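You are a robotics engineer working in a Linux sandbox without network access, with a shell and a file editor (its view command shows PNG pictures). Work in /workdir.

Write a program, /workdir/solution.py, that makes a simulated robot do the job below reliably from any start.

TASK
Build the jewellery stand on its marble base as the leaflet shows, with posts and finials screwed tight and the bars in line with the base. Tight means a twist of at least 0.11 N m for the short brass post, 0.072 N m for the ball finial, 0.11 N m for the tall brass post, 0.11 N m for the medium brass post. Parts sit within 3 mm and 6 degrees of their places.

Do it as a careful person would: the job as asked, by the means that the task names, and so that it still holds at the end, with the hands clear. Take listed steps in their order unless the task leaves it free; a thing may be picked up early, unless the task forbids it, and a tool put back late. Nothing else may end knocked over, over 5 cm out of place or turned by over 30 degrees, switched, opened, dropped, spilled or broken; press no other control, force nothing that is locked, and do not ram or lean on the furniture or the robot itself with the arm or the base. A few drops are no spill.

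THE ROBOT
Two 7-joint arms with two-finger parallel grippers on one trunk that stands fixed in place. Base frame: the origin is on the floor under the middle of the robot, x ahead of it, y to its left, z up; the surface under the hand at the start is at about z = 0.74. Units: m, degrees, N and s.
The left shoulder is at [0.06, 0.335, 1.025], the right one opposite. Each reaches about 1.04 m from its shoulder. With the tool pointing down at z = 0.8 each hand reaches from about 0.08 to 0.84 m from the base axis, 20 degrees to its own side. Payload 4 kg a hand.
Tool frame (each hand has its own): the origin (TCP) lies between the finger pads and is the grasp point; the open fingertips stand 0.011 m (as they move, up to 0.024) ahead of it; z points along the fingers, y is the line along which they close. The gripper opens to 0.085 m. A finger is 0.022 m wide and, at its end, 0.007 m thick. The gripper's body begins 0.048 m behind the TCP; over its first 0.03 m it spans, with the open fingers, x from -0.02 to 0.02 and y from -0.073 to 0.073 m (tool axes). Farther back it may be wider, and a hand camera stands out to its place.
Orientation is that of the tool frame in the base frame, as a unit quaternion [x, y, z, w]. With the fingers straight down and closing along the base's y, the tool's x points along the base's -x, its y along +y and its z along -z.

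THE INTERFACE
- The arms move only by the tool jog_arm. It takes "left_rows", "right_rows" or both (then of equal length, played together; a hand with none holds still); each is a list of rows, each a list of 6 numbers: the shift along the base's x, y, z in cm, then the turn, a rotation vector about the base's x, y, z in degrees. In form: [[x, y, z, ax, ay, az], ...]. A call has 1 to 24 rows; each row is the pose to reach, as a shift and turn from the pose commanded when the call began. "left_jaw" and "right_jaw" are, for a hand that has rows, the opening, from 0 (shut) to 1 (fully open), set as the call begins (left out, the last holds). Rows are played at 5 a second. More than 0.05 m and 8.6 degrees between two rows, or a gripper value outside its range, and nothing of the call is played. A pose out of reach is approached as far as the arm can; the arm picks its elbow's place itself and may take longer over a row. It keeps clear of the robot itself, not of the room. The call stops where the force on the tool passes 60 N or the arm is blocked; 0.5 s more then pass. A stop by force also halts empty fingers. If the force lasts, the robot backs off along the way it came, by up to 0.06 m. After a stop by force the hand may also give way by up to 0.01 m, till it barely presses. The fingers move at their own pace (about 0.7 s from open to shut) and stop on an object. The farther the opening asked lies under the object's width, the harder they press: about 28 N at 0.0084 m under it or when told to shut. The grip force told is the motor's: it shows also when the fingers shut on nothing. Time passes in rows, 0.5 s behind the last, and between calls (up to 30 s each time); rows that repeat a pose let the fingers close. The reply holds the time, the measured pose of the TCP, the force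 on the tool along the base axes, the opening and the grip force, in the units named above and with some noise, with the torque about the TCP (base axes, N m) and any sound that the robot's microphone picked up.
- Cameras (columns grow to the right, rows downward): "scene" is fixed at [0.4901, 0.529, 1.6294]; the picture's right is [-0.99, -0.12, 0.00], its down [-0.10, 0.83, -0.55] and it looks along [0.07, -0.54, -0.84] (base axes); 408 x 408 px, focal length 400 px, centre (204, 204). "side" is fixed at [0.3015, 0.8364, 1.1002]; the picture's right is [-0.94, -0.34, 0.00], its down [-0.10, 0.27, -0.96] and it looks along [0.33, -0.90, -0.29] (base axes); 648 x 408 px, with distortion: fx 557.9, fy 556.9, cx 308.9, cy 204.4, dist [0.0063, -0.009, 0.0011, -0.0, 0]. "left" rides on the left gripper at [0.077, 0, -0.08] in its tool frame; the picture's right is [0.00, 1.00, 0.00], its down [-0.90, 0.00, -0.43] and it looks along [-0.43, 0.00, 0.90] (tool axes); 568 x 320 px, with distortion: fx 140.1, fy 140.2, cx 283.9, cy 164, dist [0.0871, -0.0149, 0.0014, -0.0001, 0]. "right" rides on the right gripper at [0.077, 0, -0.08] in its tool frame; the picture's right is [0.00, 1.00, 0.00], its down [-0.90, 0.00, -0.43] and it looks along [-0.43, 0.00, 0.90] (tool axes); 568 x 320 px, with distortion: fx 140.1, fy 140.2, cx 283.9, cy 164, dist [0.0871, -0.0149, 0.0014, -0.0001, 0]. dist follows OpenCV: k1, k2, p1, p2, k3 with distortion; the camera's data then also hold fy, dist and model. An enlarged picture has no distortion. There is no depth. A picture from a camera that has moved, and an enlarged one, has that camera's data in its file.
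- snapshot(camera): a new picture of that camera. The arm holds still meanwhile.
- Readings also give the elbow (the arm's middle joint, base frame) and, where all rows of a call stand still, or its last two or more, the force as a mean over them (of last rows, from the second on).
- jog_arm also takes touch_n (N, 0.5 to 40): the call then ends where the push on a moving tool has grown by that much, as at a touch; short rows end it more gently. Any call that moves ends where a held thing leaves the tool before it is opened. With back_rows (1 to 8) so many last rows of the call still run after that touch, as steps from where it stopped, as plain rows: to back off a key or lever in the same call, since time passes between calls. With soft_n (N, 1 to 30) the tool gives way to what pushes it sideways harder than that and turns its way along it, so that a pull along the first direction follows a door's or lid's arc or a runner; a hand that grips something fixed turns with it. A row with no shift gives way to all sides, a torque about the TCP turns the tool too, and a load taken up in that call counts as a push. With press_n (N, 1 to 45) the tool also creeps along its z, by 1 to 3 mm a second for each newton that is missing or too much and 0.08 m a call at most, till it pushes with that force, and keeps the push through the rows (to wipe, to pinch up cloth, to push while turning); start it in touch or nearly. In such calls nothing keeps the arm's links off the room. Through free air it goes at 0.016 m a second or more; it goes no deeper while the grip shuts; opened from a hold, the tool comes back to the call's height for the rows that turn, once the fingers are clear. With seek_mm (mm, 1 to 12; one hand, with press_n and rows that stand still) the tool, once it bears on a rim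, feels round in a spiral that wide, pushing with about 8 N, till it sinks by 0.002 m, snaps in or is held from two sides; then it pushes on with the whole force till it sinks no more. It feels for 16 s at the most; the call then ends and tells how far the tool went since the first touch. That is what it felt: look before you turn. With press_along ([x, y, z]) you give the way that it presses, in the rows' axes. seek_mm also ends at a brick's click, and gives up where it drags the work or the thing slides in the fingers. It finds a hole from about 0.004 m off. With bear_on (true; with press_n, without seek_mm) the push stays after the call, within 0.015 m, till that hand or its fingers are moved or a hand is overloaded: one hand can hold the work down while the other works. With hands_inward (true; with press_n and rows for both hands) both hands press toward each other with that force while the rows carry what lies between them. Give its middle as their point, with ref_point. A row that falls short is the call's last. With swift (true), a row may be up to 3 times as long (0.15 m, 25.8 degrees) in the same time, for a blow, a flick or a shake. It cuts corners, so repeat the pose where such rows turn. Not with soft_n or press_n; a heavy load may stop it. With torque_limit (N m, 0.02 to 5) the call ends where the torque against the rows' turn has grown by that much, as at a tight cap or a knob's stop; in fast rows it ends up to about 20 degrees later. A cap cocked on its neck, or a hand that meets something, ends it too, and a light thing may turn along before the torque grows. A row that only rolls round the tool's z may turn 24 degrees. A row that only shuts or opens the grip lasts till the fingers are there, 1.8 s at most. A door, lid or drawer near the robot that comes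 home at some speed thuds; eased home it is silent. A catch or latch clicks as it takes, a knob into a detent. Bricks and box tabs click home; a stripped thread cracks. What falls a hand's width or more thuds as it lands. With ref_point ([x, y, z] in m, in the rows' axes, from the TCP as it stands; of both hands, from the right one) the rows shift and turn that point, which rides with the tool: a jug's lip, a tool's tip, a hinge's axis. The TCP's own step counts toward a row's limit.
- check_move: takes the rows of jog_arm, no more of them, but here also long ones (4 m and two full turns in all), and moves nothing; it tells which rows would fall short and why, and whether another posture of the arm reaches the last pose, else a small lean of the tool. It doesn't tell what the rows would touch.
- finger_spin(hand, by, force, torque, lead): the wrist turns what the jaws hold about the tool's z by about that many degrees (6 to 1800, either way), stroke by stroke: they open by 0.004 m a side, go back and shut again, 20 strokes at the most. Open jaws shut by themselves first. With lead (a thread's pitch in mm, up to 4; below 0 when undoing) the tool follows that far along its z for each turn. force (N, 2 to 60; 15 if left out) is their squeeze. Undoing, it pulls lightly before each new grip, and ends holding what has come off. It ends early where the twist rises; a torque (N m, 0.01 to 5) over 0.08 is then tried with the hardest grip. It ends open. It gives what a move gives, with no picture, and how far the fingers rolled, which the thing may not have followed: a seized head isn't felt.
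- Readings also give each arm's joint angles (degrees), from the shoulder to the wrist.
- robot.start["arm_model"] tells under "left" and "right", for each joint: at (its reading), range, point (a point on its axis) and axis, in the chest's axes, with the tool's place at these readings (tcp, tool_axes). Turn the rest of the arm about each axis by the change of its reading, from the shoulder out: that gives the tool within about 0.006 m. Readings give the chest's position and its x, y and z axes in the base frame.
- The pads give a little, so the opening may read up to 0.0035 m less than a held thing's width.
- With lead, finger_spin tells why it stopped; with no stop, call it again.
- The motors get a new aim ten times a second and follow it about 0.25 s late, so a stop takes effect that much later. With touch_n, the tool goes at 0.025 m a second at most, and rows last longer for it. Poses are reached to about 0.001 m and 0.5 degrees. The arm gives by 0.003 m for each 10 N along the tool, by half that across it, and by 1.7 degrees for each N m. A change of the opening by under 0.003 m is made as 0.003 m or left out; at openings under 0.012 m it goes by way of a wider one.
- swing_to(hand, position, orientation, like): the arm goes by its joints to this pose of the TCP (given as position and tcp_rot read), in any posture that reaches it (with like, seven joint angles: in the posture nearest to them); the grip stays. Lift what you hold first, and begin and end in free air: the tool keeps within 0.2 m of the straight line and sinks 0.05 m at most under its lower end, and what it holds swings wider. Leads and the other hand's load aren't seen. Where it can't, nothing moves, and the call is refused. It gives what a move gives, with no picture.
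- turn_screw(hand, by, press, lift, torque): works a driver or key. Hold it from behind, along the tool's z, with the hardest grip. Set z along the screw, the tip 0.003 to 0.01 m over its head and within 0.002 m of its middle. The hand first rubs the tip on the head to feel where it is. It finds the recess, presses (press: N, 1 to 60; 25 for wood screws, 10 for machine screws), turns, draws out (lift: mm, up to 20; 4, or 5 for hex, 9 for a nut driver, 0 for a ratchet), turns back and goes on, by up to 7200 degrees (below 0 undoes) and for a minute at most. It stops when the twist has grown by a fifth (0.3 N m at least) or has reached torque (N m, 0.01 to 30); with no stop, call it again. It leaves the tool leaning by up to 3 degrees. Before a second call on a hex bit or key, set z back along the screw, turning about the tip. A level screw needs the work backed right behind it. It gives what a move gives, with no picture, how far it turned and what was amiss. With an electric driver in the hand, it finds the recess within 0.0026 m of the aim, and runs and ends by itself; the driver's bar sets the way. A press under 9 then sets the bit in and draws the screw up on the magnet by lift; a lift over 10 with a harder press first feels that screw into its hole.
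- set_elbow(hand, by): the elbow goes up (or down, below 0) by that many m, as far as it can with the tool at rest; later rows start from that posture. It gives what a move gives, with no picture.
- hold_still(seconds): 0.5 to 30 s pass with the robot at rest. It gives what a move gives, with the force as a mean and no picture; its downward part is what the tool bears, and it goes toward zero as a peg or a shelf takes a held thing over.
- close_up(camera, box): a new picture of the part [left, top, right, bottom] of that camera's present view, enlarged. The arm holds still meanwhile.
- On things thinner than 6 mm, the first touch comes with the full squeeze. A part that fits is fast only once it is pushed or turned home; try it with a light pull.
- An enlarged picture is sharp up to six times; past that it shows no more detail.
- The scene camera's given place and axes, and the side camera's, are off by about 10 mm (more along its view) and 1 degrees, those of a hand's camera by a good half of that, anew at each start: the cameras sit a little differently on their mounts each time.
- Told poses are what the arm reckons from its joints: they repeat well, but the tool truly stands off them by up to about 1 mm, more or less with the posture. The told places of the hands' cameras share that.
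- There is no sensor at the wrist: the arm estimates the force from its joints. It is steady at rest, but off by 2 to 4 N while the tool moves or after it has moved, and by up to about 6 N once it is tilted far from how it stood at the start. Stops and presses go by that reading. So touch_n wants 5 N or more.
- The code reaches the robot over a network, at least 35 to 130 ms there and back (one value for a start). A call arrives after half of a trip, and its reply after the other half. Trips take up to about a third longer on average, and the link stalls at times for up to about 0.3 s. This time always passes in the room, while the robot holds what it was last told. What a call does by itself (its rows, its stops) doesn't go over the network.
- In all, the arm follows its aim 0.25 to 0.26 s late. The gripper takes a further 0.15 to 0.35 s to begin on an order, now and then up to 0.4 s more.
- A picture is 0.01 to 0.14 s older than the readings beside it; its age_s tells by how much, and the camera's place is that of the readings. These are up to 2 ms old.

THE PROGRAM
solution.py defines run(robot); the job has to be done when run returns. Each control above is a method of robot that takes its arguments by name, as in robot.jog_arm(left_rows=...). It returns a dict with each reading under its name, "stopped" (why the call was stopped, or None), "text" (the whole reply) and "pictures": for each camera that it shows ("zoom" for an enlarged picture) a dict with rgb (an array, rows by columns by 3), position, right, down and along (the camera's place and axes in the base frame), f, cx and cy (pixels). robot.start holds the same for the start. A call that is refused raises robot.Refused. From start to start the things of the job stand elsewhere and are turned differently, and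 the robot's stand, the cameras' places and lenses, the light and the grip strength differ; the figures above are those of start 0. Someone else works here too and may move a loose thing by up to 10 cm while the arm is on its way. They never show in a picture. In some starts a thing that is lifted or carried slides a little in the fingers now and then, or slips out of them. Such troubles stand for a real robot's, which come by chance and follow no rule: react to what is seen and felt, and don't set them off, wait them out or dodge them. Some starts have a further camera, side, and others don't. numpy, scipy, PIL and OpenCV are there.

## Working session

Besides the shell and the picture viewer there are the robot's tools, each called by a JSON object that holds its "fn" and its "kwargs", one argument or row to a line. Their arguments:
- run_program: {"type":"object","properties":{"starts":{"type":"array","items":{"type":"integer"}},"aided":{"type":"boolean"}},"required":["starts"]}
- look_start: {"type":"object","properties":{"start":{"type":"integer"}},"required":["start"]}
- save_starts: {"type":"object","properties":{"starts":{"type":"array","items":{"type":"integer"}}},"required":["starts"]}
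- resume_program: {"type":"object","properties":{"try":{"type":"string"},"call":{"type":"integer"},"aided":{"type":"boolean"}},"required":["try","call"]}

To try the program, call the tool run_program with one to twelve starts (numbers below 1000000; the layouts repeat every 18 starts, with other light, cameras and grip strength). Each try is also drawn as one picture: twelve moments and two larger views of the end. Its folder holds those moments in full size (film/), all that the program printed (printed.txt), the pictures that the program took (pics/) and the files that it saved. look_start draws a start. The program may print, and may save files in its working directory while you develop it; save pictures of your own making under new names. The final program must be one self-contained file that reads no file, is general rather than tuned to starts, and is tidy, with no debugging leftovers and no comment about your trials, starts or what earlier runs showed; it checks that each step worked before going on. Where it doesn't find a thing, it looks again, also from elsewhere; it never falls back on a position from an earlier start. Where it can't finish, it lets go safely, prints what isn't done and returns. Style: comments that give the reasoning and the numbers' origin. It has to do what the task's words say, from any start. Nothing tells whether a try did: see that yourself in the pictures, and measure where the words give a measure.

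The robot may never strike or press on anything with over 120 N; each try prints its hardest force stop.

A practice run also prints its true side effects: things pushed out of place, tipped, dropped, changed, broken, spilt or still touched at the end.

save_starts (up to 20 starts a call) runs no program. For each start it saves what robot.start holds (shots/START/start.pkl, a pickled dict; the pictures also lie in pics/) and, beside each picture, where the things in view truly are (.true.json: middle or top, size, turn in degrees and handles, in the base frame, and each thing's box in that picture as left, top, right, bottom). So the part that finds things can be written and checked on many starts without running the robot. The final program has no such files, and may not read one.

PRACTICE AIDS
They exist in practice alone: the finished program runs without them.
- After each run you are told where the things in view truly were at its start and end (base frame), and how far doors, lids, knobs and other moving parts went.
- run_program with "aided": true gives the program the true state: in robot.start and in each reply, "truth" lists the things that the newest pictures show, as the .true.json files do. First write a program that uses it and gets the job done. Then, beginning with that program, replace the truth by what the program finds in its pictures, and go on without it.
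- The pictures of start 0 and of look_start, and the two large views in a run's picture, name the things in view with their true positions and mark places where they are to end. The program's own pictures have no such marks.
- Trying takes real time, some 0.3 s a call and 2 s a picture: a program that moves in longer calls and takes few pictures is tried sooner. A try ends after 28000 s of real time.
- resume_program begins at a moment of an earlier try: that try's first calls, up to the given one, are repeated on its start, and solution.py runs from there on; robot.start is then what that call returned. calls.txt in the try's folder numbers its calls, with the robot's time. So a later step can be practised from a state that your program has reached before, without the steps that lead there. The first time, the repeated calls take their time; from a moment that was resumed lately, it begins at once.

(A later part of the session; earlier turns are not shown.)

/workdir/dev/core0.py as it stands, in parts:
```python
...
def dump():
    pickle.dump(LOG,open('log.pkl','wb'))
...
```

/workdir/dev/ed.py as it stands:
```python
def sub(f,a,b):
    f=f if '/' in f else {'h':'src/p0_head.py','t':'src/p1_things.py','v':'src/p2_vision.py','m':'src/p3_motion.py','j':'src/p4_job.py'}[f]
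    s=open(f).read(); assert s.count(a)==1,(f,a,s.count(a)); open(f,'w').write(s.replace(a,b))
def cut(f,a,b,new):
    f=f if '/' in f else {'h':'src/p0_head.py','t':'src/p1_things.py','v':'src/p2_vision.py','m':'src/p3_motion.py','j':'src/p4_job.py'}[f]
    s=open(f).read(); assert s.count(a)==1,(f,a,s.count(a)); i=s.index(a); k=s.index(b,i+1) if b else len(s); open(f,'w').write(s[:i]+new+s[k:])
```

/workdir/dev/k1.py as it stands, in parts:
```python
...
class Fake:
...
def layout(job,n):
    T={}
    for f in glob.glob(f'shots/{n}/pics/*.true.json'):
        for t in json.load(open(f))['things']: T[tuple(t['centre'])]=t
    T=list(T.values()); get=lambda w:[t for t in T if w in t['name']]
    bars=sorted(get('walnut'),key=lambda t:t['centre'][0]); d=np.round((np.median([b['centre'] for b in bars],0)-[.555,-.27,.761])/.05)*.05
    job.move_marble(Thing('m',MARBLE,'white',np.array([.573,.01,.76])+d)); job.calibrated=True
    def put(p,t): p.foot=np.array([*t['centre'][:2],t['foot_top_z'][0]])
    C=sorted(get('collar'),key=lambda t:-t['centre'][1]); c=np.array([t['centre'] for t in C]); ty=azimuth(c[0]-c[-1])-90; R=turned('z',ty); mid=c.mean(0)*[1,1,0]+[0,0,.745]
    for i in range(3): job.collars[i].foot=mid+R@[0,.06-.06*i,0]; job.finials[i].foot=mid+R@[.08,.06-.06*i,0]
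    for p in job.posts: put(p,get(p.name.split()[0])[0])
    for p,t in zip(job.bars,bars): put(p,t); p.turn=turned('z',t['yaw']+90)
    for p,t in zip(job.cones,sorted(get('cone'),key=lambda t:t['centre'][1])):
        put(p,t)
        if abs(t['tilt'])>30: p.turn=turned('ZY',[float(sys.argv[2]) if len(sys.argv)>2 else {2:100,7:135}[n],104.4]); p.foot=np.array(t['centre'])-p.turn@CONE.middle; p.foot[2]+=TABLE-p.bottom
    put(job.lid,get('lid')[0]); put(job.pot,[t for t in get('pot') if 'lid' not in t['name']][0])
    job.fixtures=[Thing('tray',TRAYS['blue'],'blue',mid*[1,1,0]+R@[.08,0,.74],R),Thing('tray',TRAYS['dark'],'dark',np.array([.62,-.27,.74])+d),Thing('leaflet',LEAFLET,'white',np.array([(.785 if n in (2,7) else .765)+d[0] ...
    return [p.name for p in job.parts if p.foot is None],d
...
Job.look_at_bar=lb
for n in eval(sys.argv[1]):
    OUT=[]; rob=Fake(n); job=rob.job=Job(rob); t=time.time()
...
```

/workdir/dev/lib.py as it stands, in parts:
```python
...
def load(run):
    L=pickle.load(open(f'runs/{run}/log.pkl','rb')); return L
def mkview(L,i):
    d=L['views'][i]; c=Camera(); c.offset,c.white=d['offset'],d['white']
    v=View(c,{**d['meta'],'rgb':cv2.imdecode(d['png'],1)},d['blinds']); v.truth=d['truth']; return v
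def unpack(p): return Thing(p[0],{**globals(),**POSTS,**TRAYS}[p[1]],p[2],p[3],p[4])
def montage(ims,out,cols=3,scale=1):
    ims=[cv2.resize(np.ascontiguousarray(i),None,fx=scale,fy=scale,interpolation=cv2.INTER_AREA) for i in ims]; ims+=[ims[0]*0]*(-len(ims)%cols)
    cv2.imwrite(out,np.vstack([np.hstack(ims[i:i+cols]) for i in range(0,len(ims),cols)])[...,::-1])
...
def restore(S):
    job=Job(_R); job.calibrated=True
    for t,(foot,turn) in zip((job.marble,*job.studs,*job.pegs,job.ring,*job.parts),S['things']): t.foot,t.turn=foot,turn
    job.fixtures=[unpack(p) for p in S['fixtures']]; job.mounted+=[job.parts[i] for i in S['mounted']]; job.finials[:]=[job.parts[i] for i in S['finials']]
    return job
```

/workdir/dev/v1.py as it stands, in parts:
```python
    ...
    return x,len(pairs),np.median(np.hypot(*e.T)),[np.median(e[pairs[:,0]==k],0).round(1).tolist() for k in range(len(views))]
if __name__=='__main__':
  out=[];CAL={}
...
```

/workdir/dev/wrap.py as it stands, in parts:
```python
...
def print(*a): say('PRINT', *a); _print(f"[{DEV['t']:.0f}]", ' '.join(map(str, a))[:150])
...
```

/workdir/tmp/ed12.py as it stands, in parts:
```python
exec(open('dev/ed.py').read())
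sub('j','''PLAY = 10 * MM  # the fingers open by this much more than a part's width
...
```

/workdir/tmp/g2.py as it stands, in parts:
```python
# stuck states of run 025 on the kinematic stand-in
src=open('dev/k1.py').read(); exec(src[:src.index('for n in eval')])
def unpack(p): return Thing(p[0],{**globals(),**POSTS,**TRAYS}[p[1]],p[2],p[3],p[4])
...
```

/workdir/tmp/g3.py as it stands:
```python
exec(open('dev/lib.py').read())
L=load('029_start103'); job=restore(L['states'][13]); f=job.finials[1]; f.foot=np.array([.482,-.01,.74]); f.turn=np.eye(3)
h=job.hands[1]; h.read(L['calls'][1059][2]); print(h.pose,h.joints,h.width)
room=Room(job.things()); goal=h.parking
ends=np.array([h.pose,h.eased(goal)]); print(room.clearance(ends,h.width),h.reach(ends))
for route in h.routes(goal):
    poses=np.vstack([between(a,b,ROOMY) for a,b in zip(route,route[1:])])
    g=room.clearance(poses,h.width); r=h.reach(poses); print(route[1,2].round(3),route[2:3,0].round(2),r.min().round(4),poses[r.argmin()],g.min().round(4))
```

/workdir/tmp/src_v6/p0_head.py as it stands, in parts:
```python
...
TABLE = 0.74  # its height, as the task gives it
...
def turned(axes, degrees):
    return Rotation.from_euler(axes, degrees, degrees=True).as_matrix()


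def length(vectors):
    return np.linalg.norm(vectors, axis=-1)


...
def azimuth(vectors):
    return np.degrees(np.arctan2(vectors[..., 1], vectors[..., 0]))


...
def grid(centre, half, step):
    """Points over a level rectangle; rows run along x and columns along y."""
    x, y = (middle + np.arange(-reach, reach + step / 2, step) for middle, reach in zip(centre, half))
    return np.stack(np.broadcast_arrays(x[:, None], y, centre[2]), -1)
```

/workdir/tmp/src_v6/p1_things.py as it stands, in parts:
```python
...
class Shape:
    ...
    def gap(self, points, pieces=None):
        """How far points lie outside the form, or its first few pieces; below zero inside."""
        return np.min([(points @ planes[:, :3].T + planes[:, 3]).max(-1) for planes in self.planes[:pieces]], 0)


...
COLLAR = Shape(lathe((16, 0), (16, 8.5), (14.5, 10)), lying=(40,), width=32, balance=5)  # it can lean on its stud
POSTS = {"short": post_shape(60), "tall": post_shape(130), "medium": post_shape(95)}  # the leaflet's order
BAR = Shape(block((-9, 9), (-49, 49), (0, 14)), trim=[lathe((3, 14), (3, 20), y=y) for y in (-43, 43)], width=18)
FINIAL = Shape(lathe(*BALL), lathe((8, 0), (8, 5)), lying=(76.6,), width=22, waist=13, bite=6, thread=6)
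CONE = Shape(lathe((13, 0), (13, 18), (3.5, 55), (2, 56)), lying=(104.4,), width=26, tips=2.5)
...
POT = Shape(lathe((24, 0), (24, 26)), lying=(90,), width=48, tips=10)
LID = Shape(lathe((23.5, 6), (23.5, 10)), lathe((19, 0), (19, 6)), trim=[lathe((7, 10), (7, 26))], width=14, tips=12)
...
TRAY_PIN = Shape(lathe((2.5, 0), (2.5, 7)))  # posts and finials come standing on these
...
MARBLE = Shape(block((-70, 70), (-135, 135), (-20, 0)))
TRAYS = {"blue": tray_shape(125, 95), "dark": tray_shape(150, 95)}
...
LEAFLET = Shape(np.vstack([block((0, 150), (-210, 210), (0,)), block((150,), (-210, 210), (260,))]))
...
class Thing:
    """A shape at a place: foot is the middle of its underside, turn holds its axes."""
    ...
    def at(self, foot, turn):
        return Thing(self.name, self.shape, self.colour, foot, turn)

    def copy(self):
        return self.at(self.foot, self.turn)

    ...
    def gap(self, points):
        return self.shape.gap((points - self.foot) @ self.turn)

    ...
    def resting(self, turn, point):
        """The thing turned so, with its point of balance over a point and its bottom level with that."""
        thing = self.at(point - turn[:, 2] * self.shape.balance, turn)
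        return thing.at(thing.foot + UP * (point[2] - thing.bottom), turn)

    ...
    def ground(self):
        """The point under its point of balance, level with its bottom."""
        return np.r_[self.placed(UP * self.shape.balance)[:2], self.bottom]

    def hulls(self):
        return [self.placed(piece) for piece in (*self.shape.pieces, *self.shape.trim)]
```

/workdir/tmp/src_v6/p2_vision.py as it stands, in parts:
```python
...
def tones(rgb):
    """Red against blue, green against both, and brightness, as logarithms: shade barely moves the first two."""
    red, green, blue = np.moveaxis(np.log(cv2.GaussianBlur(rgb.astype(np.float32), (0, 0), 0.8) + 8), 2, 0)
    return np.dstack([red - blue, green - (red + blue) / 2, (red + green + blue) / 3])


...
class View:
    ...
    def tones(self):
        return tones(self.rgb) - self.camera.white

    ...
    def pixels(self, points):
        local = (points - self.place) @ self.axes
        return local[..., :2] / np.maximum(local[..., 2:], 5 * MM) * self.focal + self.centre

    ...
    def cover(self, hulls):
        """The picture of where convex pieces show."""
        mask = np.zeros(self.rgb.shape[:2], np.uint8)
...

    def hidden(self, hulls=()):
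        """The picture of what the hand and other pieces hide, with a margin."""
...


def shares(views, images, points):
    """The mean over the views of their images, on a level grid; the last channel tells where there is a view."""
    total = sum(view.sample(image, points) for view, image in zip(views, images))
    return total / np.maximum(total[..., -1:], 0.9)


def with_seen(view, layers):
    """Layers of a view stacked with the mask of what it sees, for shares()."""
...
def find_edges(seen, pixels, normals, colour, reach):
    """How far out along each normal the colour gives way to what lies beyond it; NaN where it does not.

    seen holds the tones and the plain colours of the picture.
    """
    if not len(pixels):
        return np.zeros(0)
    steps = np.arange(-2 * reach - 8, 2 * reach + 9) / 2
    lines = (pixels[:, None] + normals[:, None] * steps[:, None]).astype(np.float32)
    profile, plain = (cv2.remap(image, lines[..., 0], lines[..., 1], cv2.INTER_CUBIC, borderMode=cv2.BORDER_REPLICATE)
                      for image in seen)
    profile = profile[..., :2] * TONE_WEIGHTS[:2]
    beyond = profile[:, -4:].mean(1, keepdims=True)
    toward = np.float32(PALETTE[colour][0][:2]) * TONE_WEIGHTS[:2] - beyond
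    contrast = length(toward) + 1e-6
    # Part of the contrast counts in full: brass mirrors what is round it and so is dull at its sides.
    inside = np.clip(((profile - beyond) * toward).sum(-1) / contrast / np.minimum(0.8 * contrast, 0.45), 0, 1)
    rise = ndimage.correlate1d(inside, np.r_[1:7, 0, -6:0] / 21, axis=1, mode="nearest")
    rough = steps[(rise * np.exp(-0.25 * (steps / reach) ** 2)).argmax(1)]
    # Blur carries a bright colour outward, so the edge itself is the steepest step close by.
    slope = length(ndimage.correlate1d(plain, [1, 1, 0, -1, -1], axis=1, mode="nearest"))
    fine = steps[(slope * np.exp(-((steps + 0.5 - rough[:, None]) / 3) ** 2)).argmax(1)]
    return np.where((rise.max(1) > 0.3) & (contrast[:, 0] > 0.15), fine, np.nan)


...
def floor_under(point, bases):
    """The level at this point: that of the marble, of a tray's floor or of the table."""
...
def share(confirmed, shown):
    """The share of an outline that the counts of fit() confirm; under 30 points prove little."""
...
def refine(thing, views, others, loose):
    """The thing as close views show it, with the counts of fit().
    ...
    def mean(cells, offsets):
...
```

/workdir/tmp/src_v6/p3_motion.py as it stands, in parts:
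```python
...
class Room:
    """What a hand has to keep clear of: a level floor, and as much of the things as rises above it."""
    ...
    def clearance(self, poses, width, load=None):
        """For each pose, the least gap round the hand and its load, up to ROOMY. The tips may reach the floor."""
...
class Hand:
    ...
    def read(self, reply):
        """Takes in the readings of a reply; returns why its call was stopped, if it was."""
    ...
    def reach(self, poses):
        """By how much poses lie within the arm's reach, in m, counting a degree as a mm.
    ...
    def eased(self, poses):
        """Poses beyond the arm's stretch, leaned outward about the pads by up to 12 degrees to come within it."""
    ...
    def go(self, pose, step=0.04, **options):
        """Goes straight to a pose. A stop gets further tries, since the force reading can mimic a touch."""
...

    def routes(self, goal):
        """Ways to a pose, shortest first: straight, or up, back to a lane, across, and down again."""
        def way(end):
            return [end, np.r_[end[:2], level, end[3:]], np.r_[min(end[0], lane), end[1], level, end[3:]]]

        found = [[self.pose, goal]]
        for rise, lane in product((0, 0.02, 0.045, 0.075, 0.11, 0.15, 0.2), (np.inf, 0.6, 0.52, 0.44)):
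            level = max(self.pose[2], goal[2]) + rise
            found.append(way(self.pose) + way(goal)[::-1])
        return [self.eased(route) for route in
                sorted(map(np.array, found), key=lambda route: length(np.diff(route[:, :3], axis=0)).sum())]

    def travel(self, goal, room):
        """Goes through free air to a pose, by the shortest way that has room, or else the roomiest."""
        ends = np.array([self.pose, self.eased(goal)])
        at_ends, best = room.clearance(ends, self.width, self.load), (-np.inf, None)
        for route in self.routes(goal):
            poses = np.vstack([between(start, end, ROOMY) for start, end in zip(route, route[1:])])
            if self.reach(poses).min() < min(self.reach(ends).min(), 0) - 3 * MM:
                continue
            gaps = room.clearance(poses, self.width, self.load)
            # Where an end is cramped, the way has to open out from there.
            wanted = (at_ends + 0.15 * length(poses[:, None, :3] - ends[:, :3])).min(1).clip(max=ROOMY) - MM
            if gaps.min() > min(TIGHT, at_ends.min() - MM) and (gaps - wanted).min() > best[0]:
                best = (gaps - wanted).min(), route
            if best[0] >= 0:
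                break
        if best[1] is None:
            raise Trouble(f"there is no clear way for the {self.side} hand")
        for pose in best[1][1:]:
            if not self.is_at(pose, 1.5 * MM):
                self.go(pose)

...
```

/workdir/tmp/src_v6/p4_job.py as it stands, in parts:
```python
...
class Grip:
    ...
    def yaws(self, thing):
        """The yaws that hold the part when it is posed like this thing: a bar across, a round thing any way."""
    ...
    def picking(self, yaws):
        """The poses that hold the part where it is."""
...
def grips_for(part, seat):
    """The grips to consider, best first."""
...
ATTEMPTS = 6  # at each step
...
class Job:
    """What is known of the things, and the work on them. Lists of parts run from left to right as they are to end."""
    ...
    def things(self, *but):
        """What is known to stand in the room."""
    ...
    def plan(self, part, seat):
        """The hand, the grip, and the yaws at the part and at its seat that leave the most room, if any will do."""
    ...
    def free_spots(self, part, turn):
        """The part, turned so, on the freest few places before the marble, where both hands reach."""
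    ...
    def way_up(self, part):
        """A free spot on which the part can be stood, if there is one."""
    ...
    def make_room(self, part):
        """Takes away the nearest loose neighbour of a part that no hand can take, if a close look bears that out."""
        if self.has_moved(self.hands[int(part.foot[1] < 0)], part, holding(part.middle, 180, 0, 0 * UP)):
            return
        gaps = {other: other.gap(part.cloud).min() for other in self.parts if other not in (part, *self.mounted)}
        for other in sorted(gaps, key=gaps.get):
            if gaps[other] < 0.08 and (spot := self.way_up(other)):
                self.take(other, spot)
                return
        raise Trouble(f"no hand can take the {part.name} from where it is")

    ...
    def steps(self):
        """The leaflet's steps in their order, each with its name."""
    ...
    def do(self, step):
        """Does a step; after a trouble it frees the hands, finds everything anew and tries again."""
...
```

```bash
cd /workdir && cat > tmp/c1.py <<'E'
exec(open('dev/lib.py').read())
L=load('029_start92'); ims=[]
F=[f for f in L['fits'] if f['who']=='look_at' and f['after'][0]=='cream cone' and f['views'][-1] in (31,82,322,422)]
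for f in F:
    t=unpack(f['after'])
    for i in f['views']:
        v=mkview(L,i); s=v.tones(); m=v.cover(t.hulls()); ins=cv2.erode(m,np.ones((7,7)))>0; out=(cv2.dilate(m,np.ones((21,21)))>0)&~(cv2.dilate(m,np.ones((9,9)))>0)&(v.hidden()==0)
        print(i,np.percentile(s[ins],[15,50,85],0).T.round(2).tolist(),np.median(s[out],0),v.camera.white)
        c=v.pixels(t.middle); ims.append(cv2.getRectSubPix(v.rgb,(280,280),tuple(map(float,c))))
montage(ims,'tmp/a.png',4)
E
python tmp/c1.py
```

```text
30 [[-0.06, 0.15, 0.24], [0.02, 0.07, 0.11], [-0.33, 0.19, 0.28]] [ 0.028  0.128 -0.083] [ 0.04  -0.013  5.28 ]
31 [[-0.06, 0.07, 0.21], [0.02, 0.06, 0.08], [-0.18, 0.23, 0.28]] [ 0.016  0.124 -0.095] [ 0.04  -0.013  5.28 ]
81 [[-0.01, 0.2, 0.25], [0.03, 0.07, 0.13], [-0.63, -0.1, 0.28]] [ 0.003  0.114 -0.167] [ 0.04  -0.013  5.28 ]
82 [[-0.0, 0.17, 0.21], [0.04, 0.06, 0.08], [-0.31, 0.07, 0.26]] [-0.001  0.118 -0.291] [ 0.04  -0.013  5.28 ]
321 [[-0.11, -0.03, 0.17], [0.02, 0.06, 0.1], [0.12, 0.25, 0.27]] [-0.002  0.119  0.036] [ 0.113 -0.017  5.297]
322 [[-0.11, -0.05, 0.2], [0.02, 0.05, 0.11], [0.11, 0.25, 0.27]] [-0.011  0.117  0.086] [ 0.113 -0.017  5.297]
421 [[-0.03, 0.2, 0.25], [0.04, 0.08, 0.15], [-0.34, 0.1, 0.26]] [ 0.022  0.124 -0.025] [ 0.04  -0.013  5.28 ]
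422 [[-0.05, 0.1, 0.18], [0.02, 0.07, 0.12], [-0.22, 0.19, 0.25]] [ 0.018  0.125 -0.106] [ 0.04  -0.013  5.28 ]
```

View /workdir/tmp/a.png

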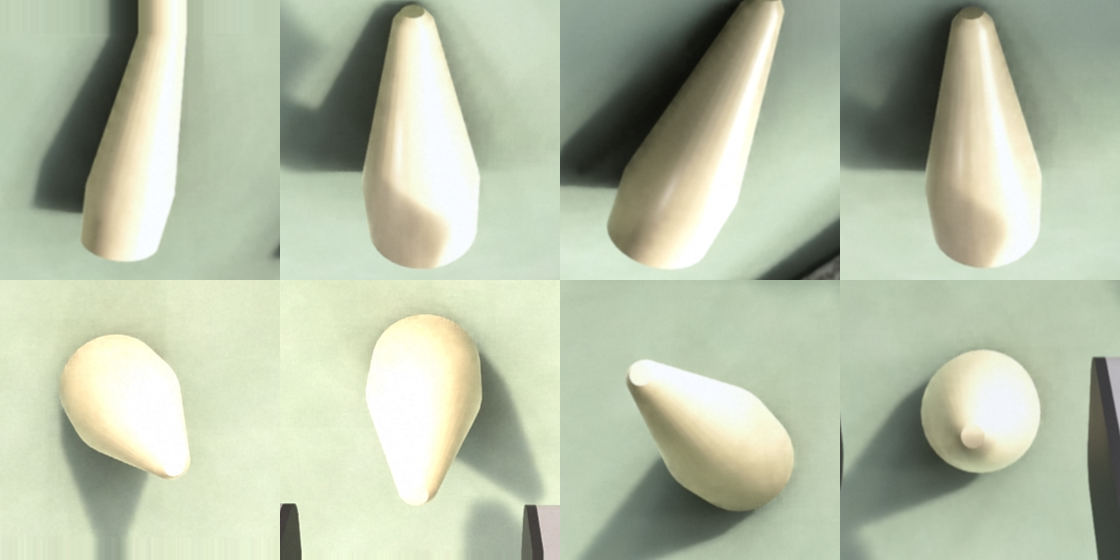

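```bash
cd /workdir && cat > tmp/c2.py <<'E'
exec(open('dev/lib.py').read())
import os
out=[]
for d in sorted(glob.glob('runs/02[3-9]_*')):
    if not os.path.exists(d+'/log.pkl'): continue
    L=load(d[5:])
    for f in L['fits']:
        if f['who']=='look_at' and f['after'][0]=='cream cone':
            V=[mkview(L,i) for i in f['views']]; t=unpack(f['before']); a,c,s=refine(t,V,[unpack(o) for o in f['others']],f['loose'])
            T=[x for v in V for x in v.truth if 'cone' in x['name']]; e=min((length((a.middle-x['centre'])[:2]) for x in T),default=np.nan)*1000
            out.append((d[5:],f['views'][-1],share(c,s),(c/np.maximum(s,1)).min(),e,*a.middle,a.upright))
pickle.dump(out,open(sys.argv[1],'wb')); A=np.array([o[2:5] for o in out]); print(len(A),np.percentile(A[:,0],[0,5,10,25,50]),np.percentile(A[:,1],[0,5,10,25,50]),np.nanpercentile(A[:,2],[50,90,100]),np.isfinite(A[:,2]).sum())
E
python tmp/c2.py tmp/c2a.pkl
python - <<'E'
exec(open('dev/ed.py').read())
sub('v','''    rise = ndimage.correlate1d(inside,''','''    if colour == "cream":  # its lit side burns out to white, which then only outshines what lies beyond
        brighter = (plain - plain[:, -4:].mean(1, keepdims=True)).mean(-1)
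        inside = np.maximum(inside, np.clip(brighter / 20, 0, 1) * (plain.max(-1) > 245))
    rise = ndimage.correlate1d(inside,''')
E
python tmp/c2.py tmp/c2b.pkl; python - <<'E'
import pickle,numpy as np
A,B=(pickle.load(open(f'/workdir/tmp/c2{x}.pkl','rb')) for x in 'ab')
for a,b in zip(A,B):
    d=np.linalg.norm(np.subtract(a[5:8],b[5:8]))*1000
    if b[2]<.7 or d>1 or b[2]<a[2]-.04: print(a[:2],np.round(a[2:5],2),np.round(b[2:5],2),round(d,1),np.round(b[5:8],3),b[8])
E
```

```text
Traceback (most recent call last):
  File "/workdir/tmp/c2.py", line 9, in <module>
    V=[mkview(L,i) for i in f['views']]; t=unpack(f['before']); a,c,s=refine(t,V,[unpack(o) for o in f['others']],f['loose'])
                                                                                                                  ~^^^^^^^^^
KeyError: 'loose'
Traceback (most recent call last):
  File "/workdir/tmp/c2.py", line 9, in <module>
    V=[mkview(L,i) for i in f['views']]; t=unpack(f['before']); a,c,s=refine(t,V,[unpack(o) for o in f['others']],f['loose'])
                                                                                                                  ~^^^^^^^^^
KeyError: 'loose'
Traceback (most recent call last):
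  File "<stdin>", line 2, in <module>
  File "<stdin>", line 2, in <genexpr>
FileNotFoundError: [Errno 2] No such file or directory: '/workdir/tmp/c2a.pkl'
```

```bash
cd /workdir && sed -i "s/f\['loose'\])/f.get('loose',False))/; s/runs\/02\[3-9\]_/runs\/02[4-9]_/" tmp/c2.py && cp src/p2_vision.py tmp/p2_new.py && cp tmp/src_v6/p2_vision.py src/p2_vision.py && (python tmp/c2.py tmp/c2a.pkl & sleep 5; cp tmp/p2_new.py src/p2_vision.py; python tmp/c2.py tmp/c2b.pkl; wait) ; cat > tmp/c3.py <<'E'
import pickle,numpy as np
A,B=(pickle.load(open(f'/workdir/tmp/c2{x}.pkl','rb')) for x in 'ab')
for a,b in zip(A,B):
    d=np.linalg.norm(np.subtract(a[5:8],b[5:8]))*1000
    if b[2]<.7 or d>1 or b[2]<a[2]-.04: print(a[:2],np.round(a[2:5],2),np.round(b[2:5],2),round(d,1),np.round(b[5:8],3),b[8])
E
python tmp/c3.py
```

```text
194 [0.646 0.763 0.829 0.898 0.945] [0.359 0.657 0.738 0.859 0.924] [0.597 1.    1.529] 115
194 [0.241 0.507 0.576 0.758 0.864] [0.224 0.428 0.527 0.59  0.816] [0.599 1.045 3.184] 115
('028_start10', 300) [0.24 0.22 3.18] [0.65 0.59 1.11] 4.0 [ 0.706 -0.303  0.755] False
('029_start104', 301) [0.65 0.63  nan] [0.68 0.63  nan] 0.1 [0.535 0.022 0.787] True
('029_start92', 436) [0.41 0.36  nan] [0.65 0.36  nan] 0.1 [ 0.413 -0.049  0.767] True
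('029_start98', 176) [0.67 0.6   nan] [0.68 0.61  nan] 0.0 [0.536 0.022 0.788] True
```

```bash
cd /workdir && cat > tmp/t1.py <<'E'
exec(open('dev/lib.py').read())
ims=[]
for run in ('029_start92','029_start103'):
    L=load(run); job=restore(L['states'][2]); 
    idx=range(32,62) if run.endswith('92') else range(1,13)
    V=[mkview(L,i) for i in idx]
    P=grid((0.55,0,TABLE),(0.4,0.8),0.002)
    im=shares(V,[with_seen(v,[v.rgb[...,c] for c in range(3)]) for v in V],P)[...,:3].clip(0,255).astype(np.uint8).copy()
    for x in (.2,.3,.4,.5): im[int((x-.15)/.002),::4]=(255,0,0)
    for y in (-.6,-.3,0,.3,.6): im[::4,int((y+.8)/.002)]=(255,0,0)
    ims.append(im[::-1,::-1]); print(job.marble.foot)
montage(ims,'tmp/a.png',1)
E
python tmp/t1.py
```

```text
[0.573 0.01  0.76 ]
[0.622 0.01  0.76 ]
```

View /workdir/tmp/a.png

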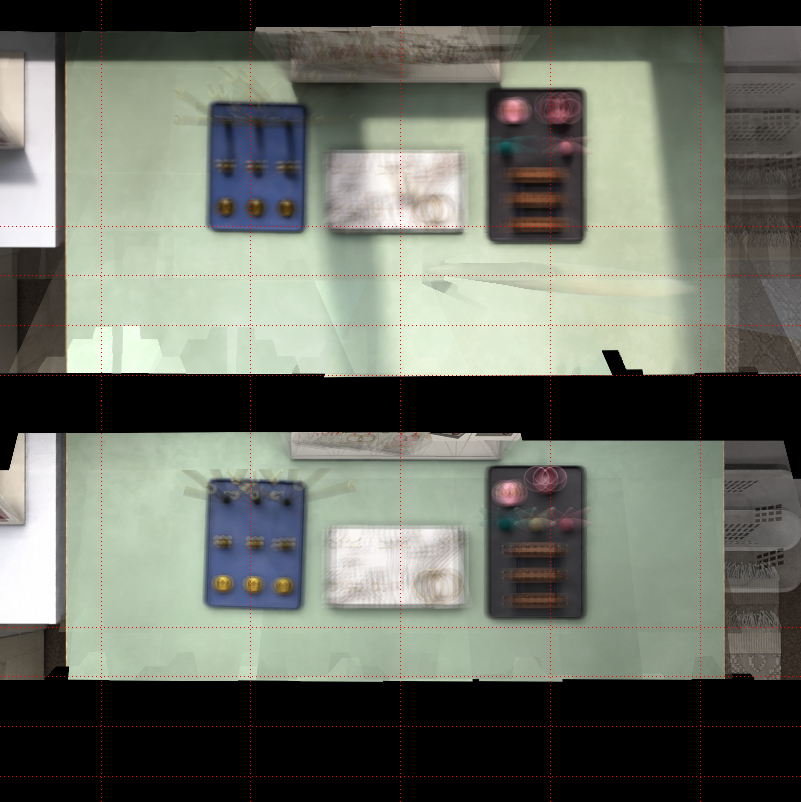

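View /workdir/runs/029_start103/film.png

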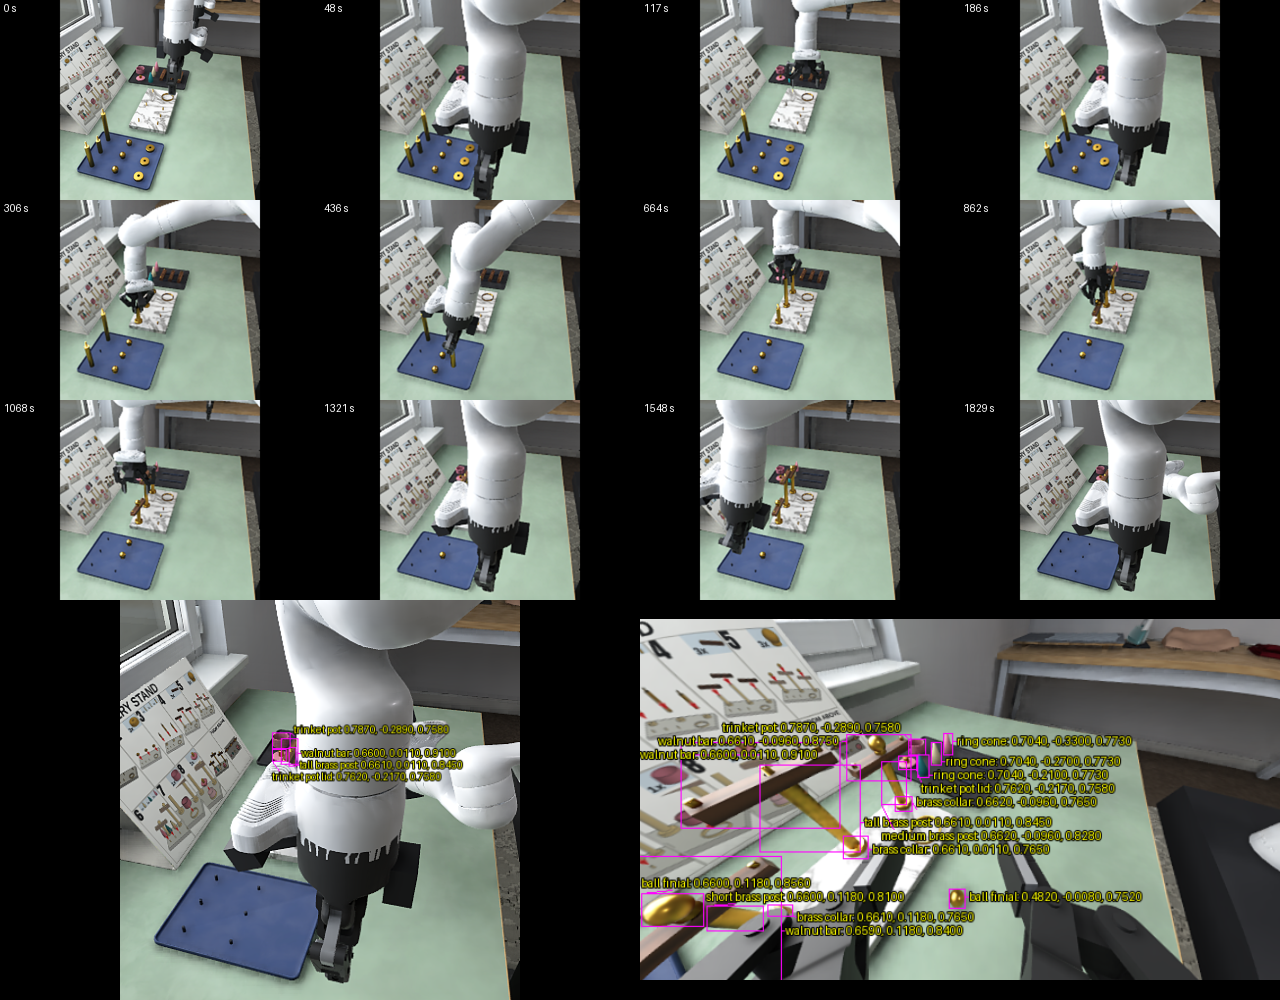

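```bash
cd /workdir && python - <<'E'
exec(open('dev/ed.py').read())
cut('m','    def routes(self, goal):','    def travel(','''    def routes(self, goal):
        """Ways to a pose, shortest first: straight, or up, back to a lane, across (slanting or not), and down."""
        def way(end):
            return [end, np.r_[end[:2], level, end[3:]], np.r_[min(end[0], lane), end[1], level, end[3:] * kept]]

        found = [[self.pose, goal]]
        for rise, lane, kept in product((0, 0.02, 0.045, 0.075, 0.11, 0.15, 0.2), (np.inf, 0.6, 0.52, 0.44),
                                        ([1, 1, 1], [1, 0, 0])):
            level = max(self.pose[2], goal[2]) + rise
            found.append(way(self.pose) + way(goal)[::-1])
        return [self.eased(route) for route in
                sorted(map(np.array, found), key=lambda route: length(np.diff(route[:, :3], axis=0)).sum())]

''')
sub('j','if gaps[other] < 0.08 and','if gaps[other] < 0.06 and')
E
python tmp/g3.py | head -12
cat > dev/k3.py <<'E'
# k3.py seed n [kinds]: a due part is dropped somewhere; the step is done on the kinematic stand-in
src=open('dev/k1.py').read(); exec(src[:src.index('for n in eval')])
import os
def unpack(p): return Thing(p[0],{**globals(),**POSTS,**TRAYS}[p[1]],p[2],p[3],p[4])
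if not os.path.exists('tmp/states.pkl'):
    pickle.dump({d[5:]:pickle.load(open(d+'/log.pkl','rb'))['states'] for d in sorted(glob.glob('runs/02[79]_*'))},open('tmp/states.pkl','wb'))
ST=pickle.load(open('tmp/states.pkl','rb'))
Job.screw=lambda s,*a,**k:None; Job.secure=lambda s,i:None; Job.survey=lambda s:None
_print=print
def print(*a,**k): OUT.append('!'+a[0][9:-1].replace('there is ','').replace(' from where it is',''))
_sd=Job.set_down
def sd(s,h,pose,place): _sd(s,h,pose,place); OUT.append('up' if place.upright else 'lay')
Job.set_down=sd
STEPS=dict(collar=(2,3,4),post=(5,6,7),bar=(8,9,10),finial=(11,12,13),cone=(14,15,16),pot=(17,),lid=(18,))
def scene(seed,kinds):
    rng=np.random.default_rng(seed); k=int(rng.choice([k for w in kinds for k in STEPS[w]])); run=str(rng.choice([r for r in ST if k in ST[r]])); S=ST[run][k]
    rob=Fake(0); job=rob.job=Job(rob); job.calibrated=True
    for h in job.hands: h.go(h.parking)
    for t,(foot,turn) in zip((job.marble,*job.studs,*job.pegs,job.ring,*job.parts),S['things']): t.foot,t.turn=foot,turn
    job.fixtures=[unpack(p) for p in S['fixtures']]; job.mounted+=[job.parts[i] for i in S['mounted']]; job.finials[:]=[job.parts[i] for i in S['finials']]
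    job.tray_pins=[Thing('pin',TRAY_PIN,'dark',ST[run][2]['things'][8+i][0]) for i in (3,4,5,9,10,11)]
    step=list(job.steps())[k-1][1]; a=step.args; p=job.finials[a[0]] if 11<=k<=13 else a[0]; goal=(job.posts[a[0]] if 11<=k<=13 else a[1]).foot
    home=p.foot; others=job.things(p); bases=[job.marble,*job.fixtures]; sh=p.shape
    def free(q):
        c=q.cloud; f=q.bottom
        if any(o.gap(c[c[:,2]>f+.0005]).min()<.0002 or (o.shape not in (MARBLE,LEAFLET) and q.gap(o.cloud).min()<.0002) for o in others): return False
        return floor_under(q.middle,bases)>=f-1e-6
    for _ in range(2000):
        up=rng.random()<{COLLAR:1,LID:1,POT:.5,BAR:.55 if BAR.lying else 1,FINIAL:.15,CONE:.1}.get(sh,.03)
        c=home+(goal-home)*np.clip(rng.uniform(-.3,1.1),0,1)+rng.normal(0,.025 if up else .06,3); c[2]=floor_under(c,bases)
        tilt=0 if up else rng.uniform(20,160) if sh is FINIAL and rng.random()<.5 else rng.choice([90,90,90,90,149]) if sh is BAR else sh.lying[-1]
        q=p.resting(turned('ZY',[rng.uniform(-180,180),tilt]),c)
        if not free(q): continue
        if not up and rng.random()<.5:
            d=turned('z',rng.uniform(0,360))[:,0]*.001
            for _ in range(80):
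                n=q.at(q.foot+d,q.turn)
                if not free(n): break
                q=n
        break
    p.foot,p.turn=q.foot,q.turn
    return job,step,p,f"{seed} {run[4:]}:{k} {p.name} {(p.middle-job.marble.foot).round(3)} m{job.marble.foot[:2].round(2)} h{azimuth(p.turn[:,2 if sh is not BAR else 1]):.0f} t{tilt:.0f}"
if __name__=='__main__':
  for seed in eval(sys.argv[1]):
    OUT=[]; t=time.time(); job,step,p,text=scene(seed,sys.argv[2].split(',') if len(sys.argv)>2 else STEPS); ATTEMPTS=4
    ok=job.do(step) and job.do(job.park)
    _print('ok  ' if ok else 'FAIL',text,' '.join(OUT)[:230],'cpu',round(time.time()-t),flush=True)
E
(timeout 560 python dev/k3.py 'range(0,1000,2)' > tmp/f0.txt & timeout 560 python dev/k3.py 'range(1,1000,2)' > tmp/f1.txt; wait); cat tmp/f0.txt tmp/f1.txt | wc -l; grep -h '!' tmp/f0.txt tmp/f1.txt
```

```text
[  0.473   0.008   0.801 119.555  66.211  -0.606] [88.0, 88.1, 66.2, 57.8, -8.6, 85.1, -108.7] 0.032
[0.015 0.015] [0.009 0.04 ]
1.02 [] -0.0084 [  0.469  -0.129   0.86  135.892  48.316  -0.442] 0.015
1.02 [0.47] -0.0083 [  0.469  -0.142   1.02  137.333  46.737  -0.428] 0.015
1.02 [0.47] 0.0014 [  0.473   0.008   1.02  119.555  66.211  -0.606] 0.015
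1.02 [0.47] -0.0083 [  0.469  -0.142   1.02  137.333  46.737  -0.428] 0.015
1.02 [0.47] 0.0014 [  0.473   0.008   1.02  119.555  66.211  -0.606] 0.015
1.02 [0.47] -0.0083 [  0.469  -0.142   1.02  137.333  46.737  -0.428] 0.015
1.02 [0.47] 0.0014 [  0.473   0.008   1.02  119.555  66.211  -0.606] 0.015
1.04 [0.47] -0.0083 [  0.469  -0.142   1.04  137.333  46.737  -0.428] 0.015
1.04 [0.47] -0.0001 [  0.473   0.008   1.04  119.555  66.211  -0.606] 0.015
1.04 [0.47] -0.0083 [  0.469  -0.142   1.04  137.333  46.737  -0.428] 0.015
131
FAIL 4 start98:14 pink cone [0.007 0.009 0.01 ] m[0.57 0.01] h109 t104 !no hand can take the pink cone !no hand can take the pink cone !no hand can take the pink cone !no hand can take the pink cone cpu 37
FAIL 8 start83:14 pink cone [ 0.083 -0.398 -0.01 ] m[0.57 0.11] h-22 t104 !no hand can take the pink cone !no hand can take the pink cone !no hand can take the pink cone !no hand can take the pink cone cpu 10
FAIL 10 start98:15 teal cone [-0.001  0.018  0.01 ] m[0.57 0.01] h68 t104 !no hand can take the teal cone !no hand can take the teal cone !no hand can take the teal cone !no hand can take the teal cone cpu 39
FAIL 36 start78:8 bar [-0.058 -0.173 -0.01 ] m[ 0.57 -0.09] h-3 t0 bar:r6 up bar:r0s30 up !no hand can take the bar !no hand can take the bar !no hand can take the bar !no hand can take the bar cpu 7
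FAIL 40 start93:11 finial [ 0.085  0.044 -0.008] m[0.62 0.06] h37 t67 !no hand can take the finial !no hand can take the finial !no hand can take the finial !no hand can take the finial cpu 73
FAIL 78 start87:14 pink cone [ 0.107 -0.155 -0.01 ] m[ 0.62 -0.09] h46 t104 tea:r0 up !no hand can take the pink cone !no hand can take the pink cone !no hand can take the pink cone !no hand can take the pink cone cpu 19
FAIL 84 start93:13 finial [ 0.082  0.017 -0.008] m[0.62 0.06] h88 t70 !no hand can take the finial !no hand can take the finial !no hand can take the finial !no hand can take the finial cpu 86
FAIL 86 start91:18 lid [ 0.07  -0.159 -0.007] m[0.57 0.01] h0 t0 lid:r-24 !no clear way for the right hand lid:r-6 !no clear way for the right hand lid:r-6 !no clear way for the right hand lid:r-12 !no clear way for the right hand cpu 22
FAIL 96 start93:16 cream cone [0.042 0.049 0.01 ] m[0.62 0.06] h21 t104 !no hand can take the cream cone !no hand can take the cream cone !no hand can take the cream cone !no hand can take the cream cone cpu 26
FAIL 104 start96:13 finial [ 0.081  0.036 -0.009] m[ 0.57 -0.09] h-101 t77 !no hand can take the finial !no hand can take the finial !no hand can take the finial !no hand can take the finial cpu 111
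FAIL 13 start96:17 pot [ 0.041 -0.069  0.024] m[ 0.57 -0.09] h41 t90 !no hand can take the pot !no hand can take the pot !no hand can take the pot !no hand can take the pot cpu 19
FAIL 67 start87:15 teal cone [ 0.019 -0.027  0.01 ] m[ 0.62 -0.09] h-69 t104 !no hand can take the teal cone !no hand can take the teal cone !no hand can take the teal cone !no hand can take the teal cone cpu 36
ok   75 start79:13 finial [0.065 0.132 0.011] m[0.57 0.01] h161 t77 fin:l-15s-5>-15 !no clear way for the left hand lay fin:r-18>50 up fin:l0 cpu 7
ok   83 start83:14 pink cone [ 0.03  -0.053  0.01 ] m[0.57 0.11] h16 t104 pin:l-24r6 lay pin:r-42>53 up !no clear way for the right hand !no clear way for the right hand pin:r18 cpu 6
FAIL 87 start104:12 finial [ 0.097 -0.151 -0.009] m[0.57 0.01] h45 t120 tea:r0 up !no hand can take the finial !no hand can take the finial !no hand can take the finial !no hand can take the finial cpu 57
FAIL 95 start103:9 bar [ 0.029 -0.066  0.01 ] m[0.62 0.01] h-131 t0 !no hand can take the bar !no hand can take the bar !no hand can take the bar !no hand can take the bar cpu 13
FAIL 115 start92:12 finial [ 0.085  0.071 -0.009] m[0.57 0.01] h-32 t77 !no hand can take the finial !no hand can take the finial !no hand can take the finial !no hand can take the finial cpu 94
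FAIL 119 start98:9 bar [ 0.025 -0.039  0.01 ] m[0.57 0.01] h113 t0 !no hand can take the bar !no hand can take the bar !no hand can take the bar !no hand can take the bar cpu 22
FAIL 129 start87:11 finial [ 0.024  0.154 -0.009] m[ 0.62 -0.09] h-51 t77 fin:l0 up !no hand can take the finial !no hand can take the finial !no hand can take the finial !no hand can take the finial cpu 108
FAIL 141 start93:8 bar [ 0.01  -0.088  0.01 ] m[0.62 0.06] h60 t0 !no hand can take the bar !no hand can take the bar !no hand can take the bar !no hand can take the bar cpu 17
```

```bash
cd /workdir && cat > tmp/g4.py <<'E'
exec(open('dev/lib.py').read())
L=load('029_start92'); job=restore(L['states'][15]); p=job.cones[1]
f=[f for f in L['fits'] if f['who']=='look_at' and f['views'][-1]==258][0]; p.foot,p.turn=f['after'][3:5]
for h in job.hands: h.pose=h.parking
t=time.time()
for hd in (90,-90,135,-135,45,-45,0,180):
    S=job.free_spots(p,turned('ZY',[hd,104.4]))
    print(hd,[(s.ground[:2].round(2).tolist(),bool(job.plan(p,s)),bool(job.way_up(s))) for s in S[:4]],round(time.time()-t))
for g in grips_for(p,S[0])[:3]:
    for h in job.hands: P=g.picking(g.yaws(p)); print(g.tilt,g.flip,g.roll,h.side,P[:,3],h.reach(P),Room(job.things(p),p.bottom).clearance(P,.036))
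E
python tmp/g4.py; cat tmp/b1.py; python tmp/b1.py
```

```text
90 [([0.41, 0.05], True, False), ([0.43, 0.07], True, False), ([0.43, 0.11], True, False), ([0.45, 0.01], True, False)] 2
-90 [([0.41, 0.09], True, False), ([0.41, 0.15], True, True), ([0.45, 0.05], True, False), ([0.43, 0.17], True, False)] 4
135 [([0.41, 0.05], True, False), ([0.43, 0.03], True, False), ([0.41, 0.17], True, False), ([0.43, 0.01], True, False)] 5
-135 [([0.41, 0.07], True, False), ([0.41, 0.13], True, False), ([0.41, 0.03], True, False), ([0.43, 0.15], True, False)] 6
45 [([0.41, 0.05], True, False), ([0.43, 0.03], True, False), ([0.43, 0.11], True, False), ([0.43, 0.15], True, False)] 8
-45 [([0.41, 0.05], True, False), ([0.41, 0.03], True, False), ([0.43, 0.11], True, False), ([0.43, -0.11], True, True)] 11
0 [([0.41, 0.05], True, False), ([0.41, 0.15], True, False), ([0.43, 0.09], True, False), ([0.41, -0.11], True, True)] 14
180 [([0.41, 0.05], True, False), ([0.43, 0.03], True, False), ([0.41, 0.17], True, False), ([0.43, 0.15], True, False)] 15
0 0 0 left [-180.771  179.229  539.229] [-0.174  0.011 -0.246] [0.015 0.015 0.015]
0 0 0 right [-180.771  179.229  539.229] [-0.256  0.019 -0.164] [0.015 0.015 0.015]
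0 180 0 left [ -0.771 359.229 719.229] [ 0.006 -0.066 -0.426] [0.015 0.015 0.015]
0 180 0 right [ -0.771 359.229 719.229] [-0.076  0.016 -0.344] [0.015 0.015 0.015]
0 0 -6 left [-179.281  180.719  540.719] [-0.164  0.017 -0.256] [0.015 0.015 0.015]
0 0 -6 right [-179.281  180.719  540.719] [-0.247  0.013 -0.173] [0.015 0.015 0.015]
exec(open('dev/lib.py').read())
import re
for run in sorted(glob.glob('runs/028_*')):
    L=load(run[5:]); lines=open(run+'/log.txt').read().split('\n'); m=restore(L['states'][2]).marble.foot
    for i,l in enumerate(lines):
        if 'DROP bar' in l:
            rest=[x for x in lines[i+1:]]; end=next(k for k,x in enumerate(rest) if 'STEP' in x); ok=not any('FAILED' in x for x in rest[:end])
            s=next((x for x in rest[:end] if 'SURVEY' in x),None)
            if not s: print(run[9:],l[14:50],'no survey'); continue
            n=int(re.match(r'\[\s*(\d+)',s)[1]); z=sum(c[0]=='close_up' for c in L['calls'][:n]); n0=int(re.match(r'\[\s*(\d+)',l)[1]); z0=sum(c[0]=='close_up' for c in L['calls'][:n0])
            T={tuple(t['centre']):t for j in range(z-11,z+1) for t in L['views'][j]['truth'] if 'bar' in t['name']}
            old={tuple(t['centre']) for j in range(1,z0-1) for t in L['views'][j]['truth'] if 'bar' in t['name']}
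            new=[t for c,t in T.items() if min(length(np.array(c)-o) for o in old)>.004]
            print(run[9:],'ok  ' if ok else 'FAIL',l[23:48],[((np.array(t['centre'])-m*[1,1,0]).round(3).tolist(),t['yaw'],t['tilt']) for t in new])
start1 ok   from [ 0.517 -0.011  0.86 [([-0.07, 0.038, 0.77], -103.0, 0)]
start1 FAIL from [ 0.552 -0.324  0.93 [([0.059, -0.271, 0.754], 100.0, 90)]
start1 ok   from [ 0.412 -0.049  0.74 []
start10 FAIL from [0.697 0.018 0.868]  [([0.188, 0.117, 0.749], -84.0, 90)]
start10 ok   from [ 0.604 -0.371  0.78 [([-0.033, -0.281, 0.761], -112.0, 0)]
start10 ok   from [ 0.601 -0.197  0.92 [([-0.003, -0.121, 0.774], -33.0, 14)]
start11 ok   from [ 0.506 -0.17   0.78 [([-0.062, -0.283, 0.761], -71.0, 0)]
start11 FAIL from [ 0.619 -0.094  0.92 [([0.087, -0.173, 0.763], 122.0, 85)]
start12 ok   from [ 0.558 -0.219  0.81 [([-0.073, -0.278, 0.761], -99.0, 0)]
start12 ok   from [ 0.605 -0.22   0.78 []
start12 ok   from [ 0.667 -0.195  0.80 [([0.034, -0.194, 0.76], -56.0, 7)]
start15 FAIL from [0.697 0.017 0.868]  [([0.113, 0.102, 0.749], -96.0, 90)]
start15 ok   from [ 0.604 -0.371  0.76 []
start15 ok   from [ 0.648 -0.427  0.75 []
start16 FAIL from [ 0.561 -0.182  0.89 [([-0.028, -0.226, 0.758], -140.0, 95), ([-0.011, -0.284, 0.761], -94.0, 0)]
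start16 FAIL from [ 0.642 -0.155  0.93 [([0.083, -0.203, 0.755], -2.0, 0)]
start16 FAIL from [ 0.652 -0.22   0.81 [([0.042, -0.294, 0.758], -149.0, 84)]
start17 ok   from [ 0.508 -0.22   0.78 []
start17 FAIL from [0.613 0.047 0.94 ]  [([0.086, -0.005, 0.749], -90.0, 90)]
start17 DROP bar from [ 0.628 -0.033  0.903] no survey
start2 ok   from [0.52  0.1   0.869]  [([-0.019, 0.092, 0.778], -118.0, 9)]
start3 ok   from [ 0.559 -0.219  0.75 [([-0.069, -0.281, 0.761], -92.0, 0)]
start3 FAIL from [0.699 0.061 0.938]  [([0.189, -0.005, 0.75], -90.0, 149)]
start3 FAIL from [ 0.653 -0.22   0.78 [([0.029, -0.288, 0.758], -140.0, 95)]
start4 ok   from [ 0.558 -0.319  0.78 [([-0.066, -0.284, 0.761], -75.0, 0)]
start4 FAIL from [ 0.667 -0.07   0.94 [([0.005, -0.053, 0.769], 100.0, 90)]
start4 ok   from [ 0.662 -0.123  0.90 [([0.031, -0.259, 0.755], 94.0, 180)]
start6 FAIL from [ 0.512 -0.258  0.86 [([-0.051, -0.174, 0.75], 179.0, 0)]
start6 FAIL from [ 0.413 -0.131  0.80 [([-0.153, -0.032, 0.749], -71.0, 90)]
start6 FAIL from [ 0.544 -0.334  0.78 [([-0.062, -0.205, 0.763], -71.0, 3)]
start9 FAIL from [0.631 0.186 0.868]  [([0.186, 0.056, 0.75], -105.0, 0)]
start9 ok   from [ 0.604 -0.221  0.78 []
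start9 ok   from [ 0.652 -0.22   0.78 [([0.034, -0.263, 0.757], -166.0, 20)]
```

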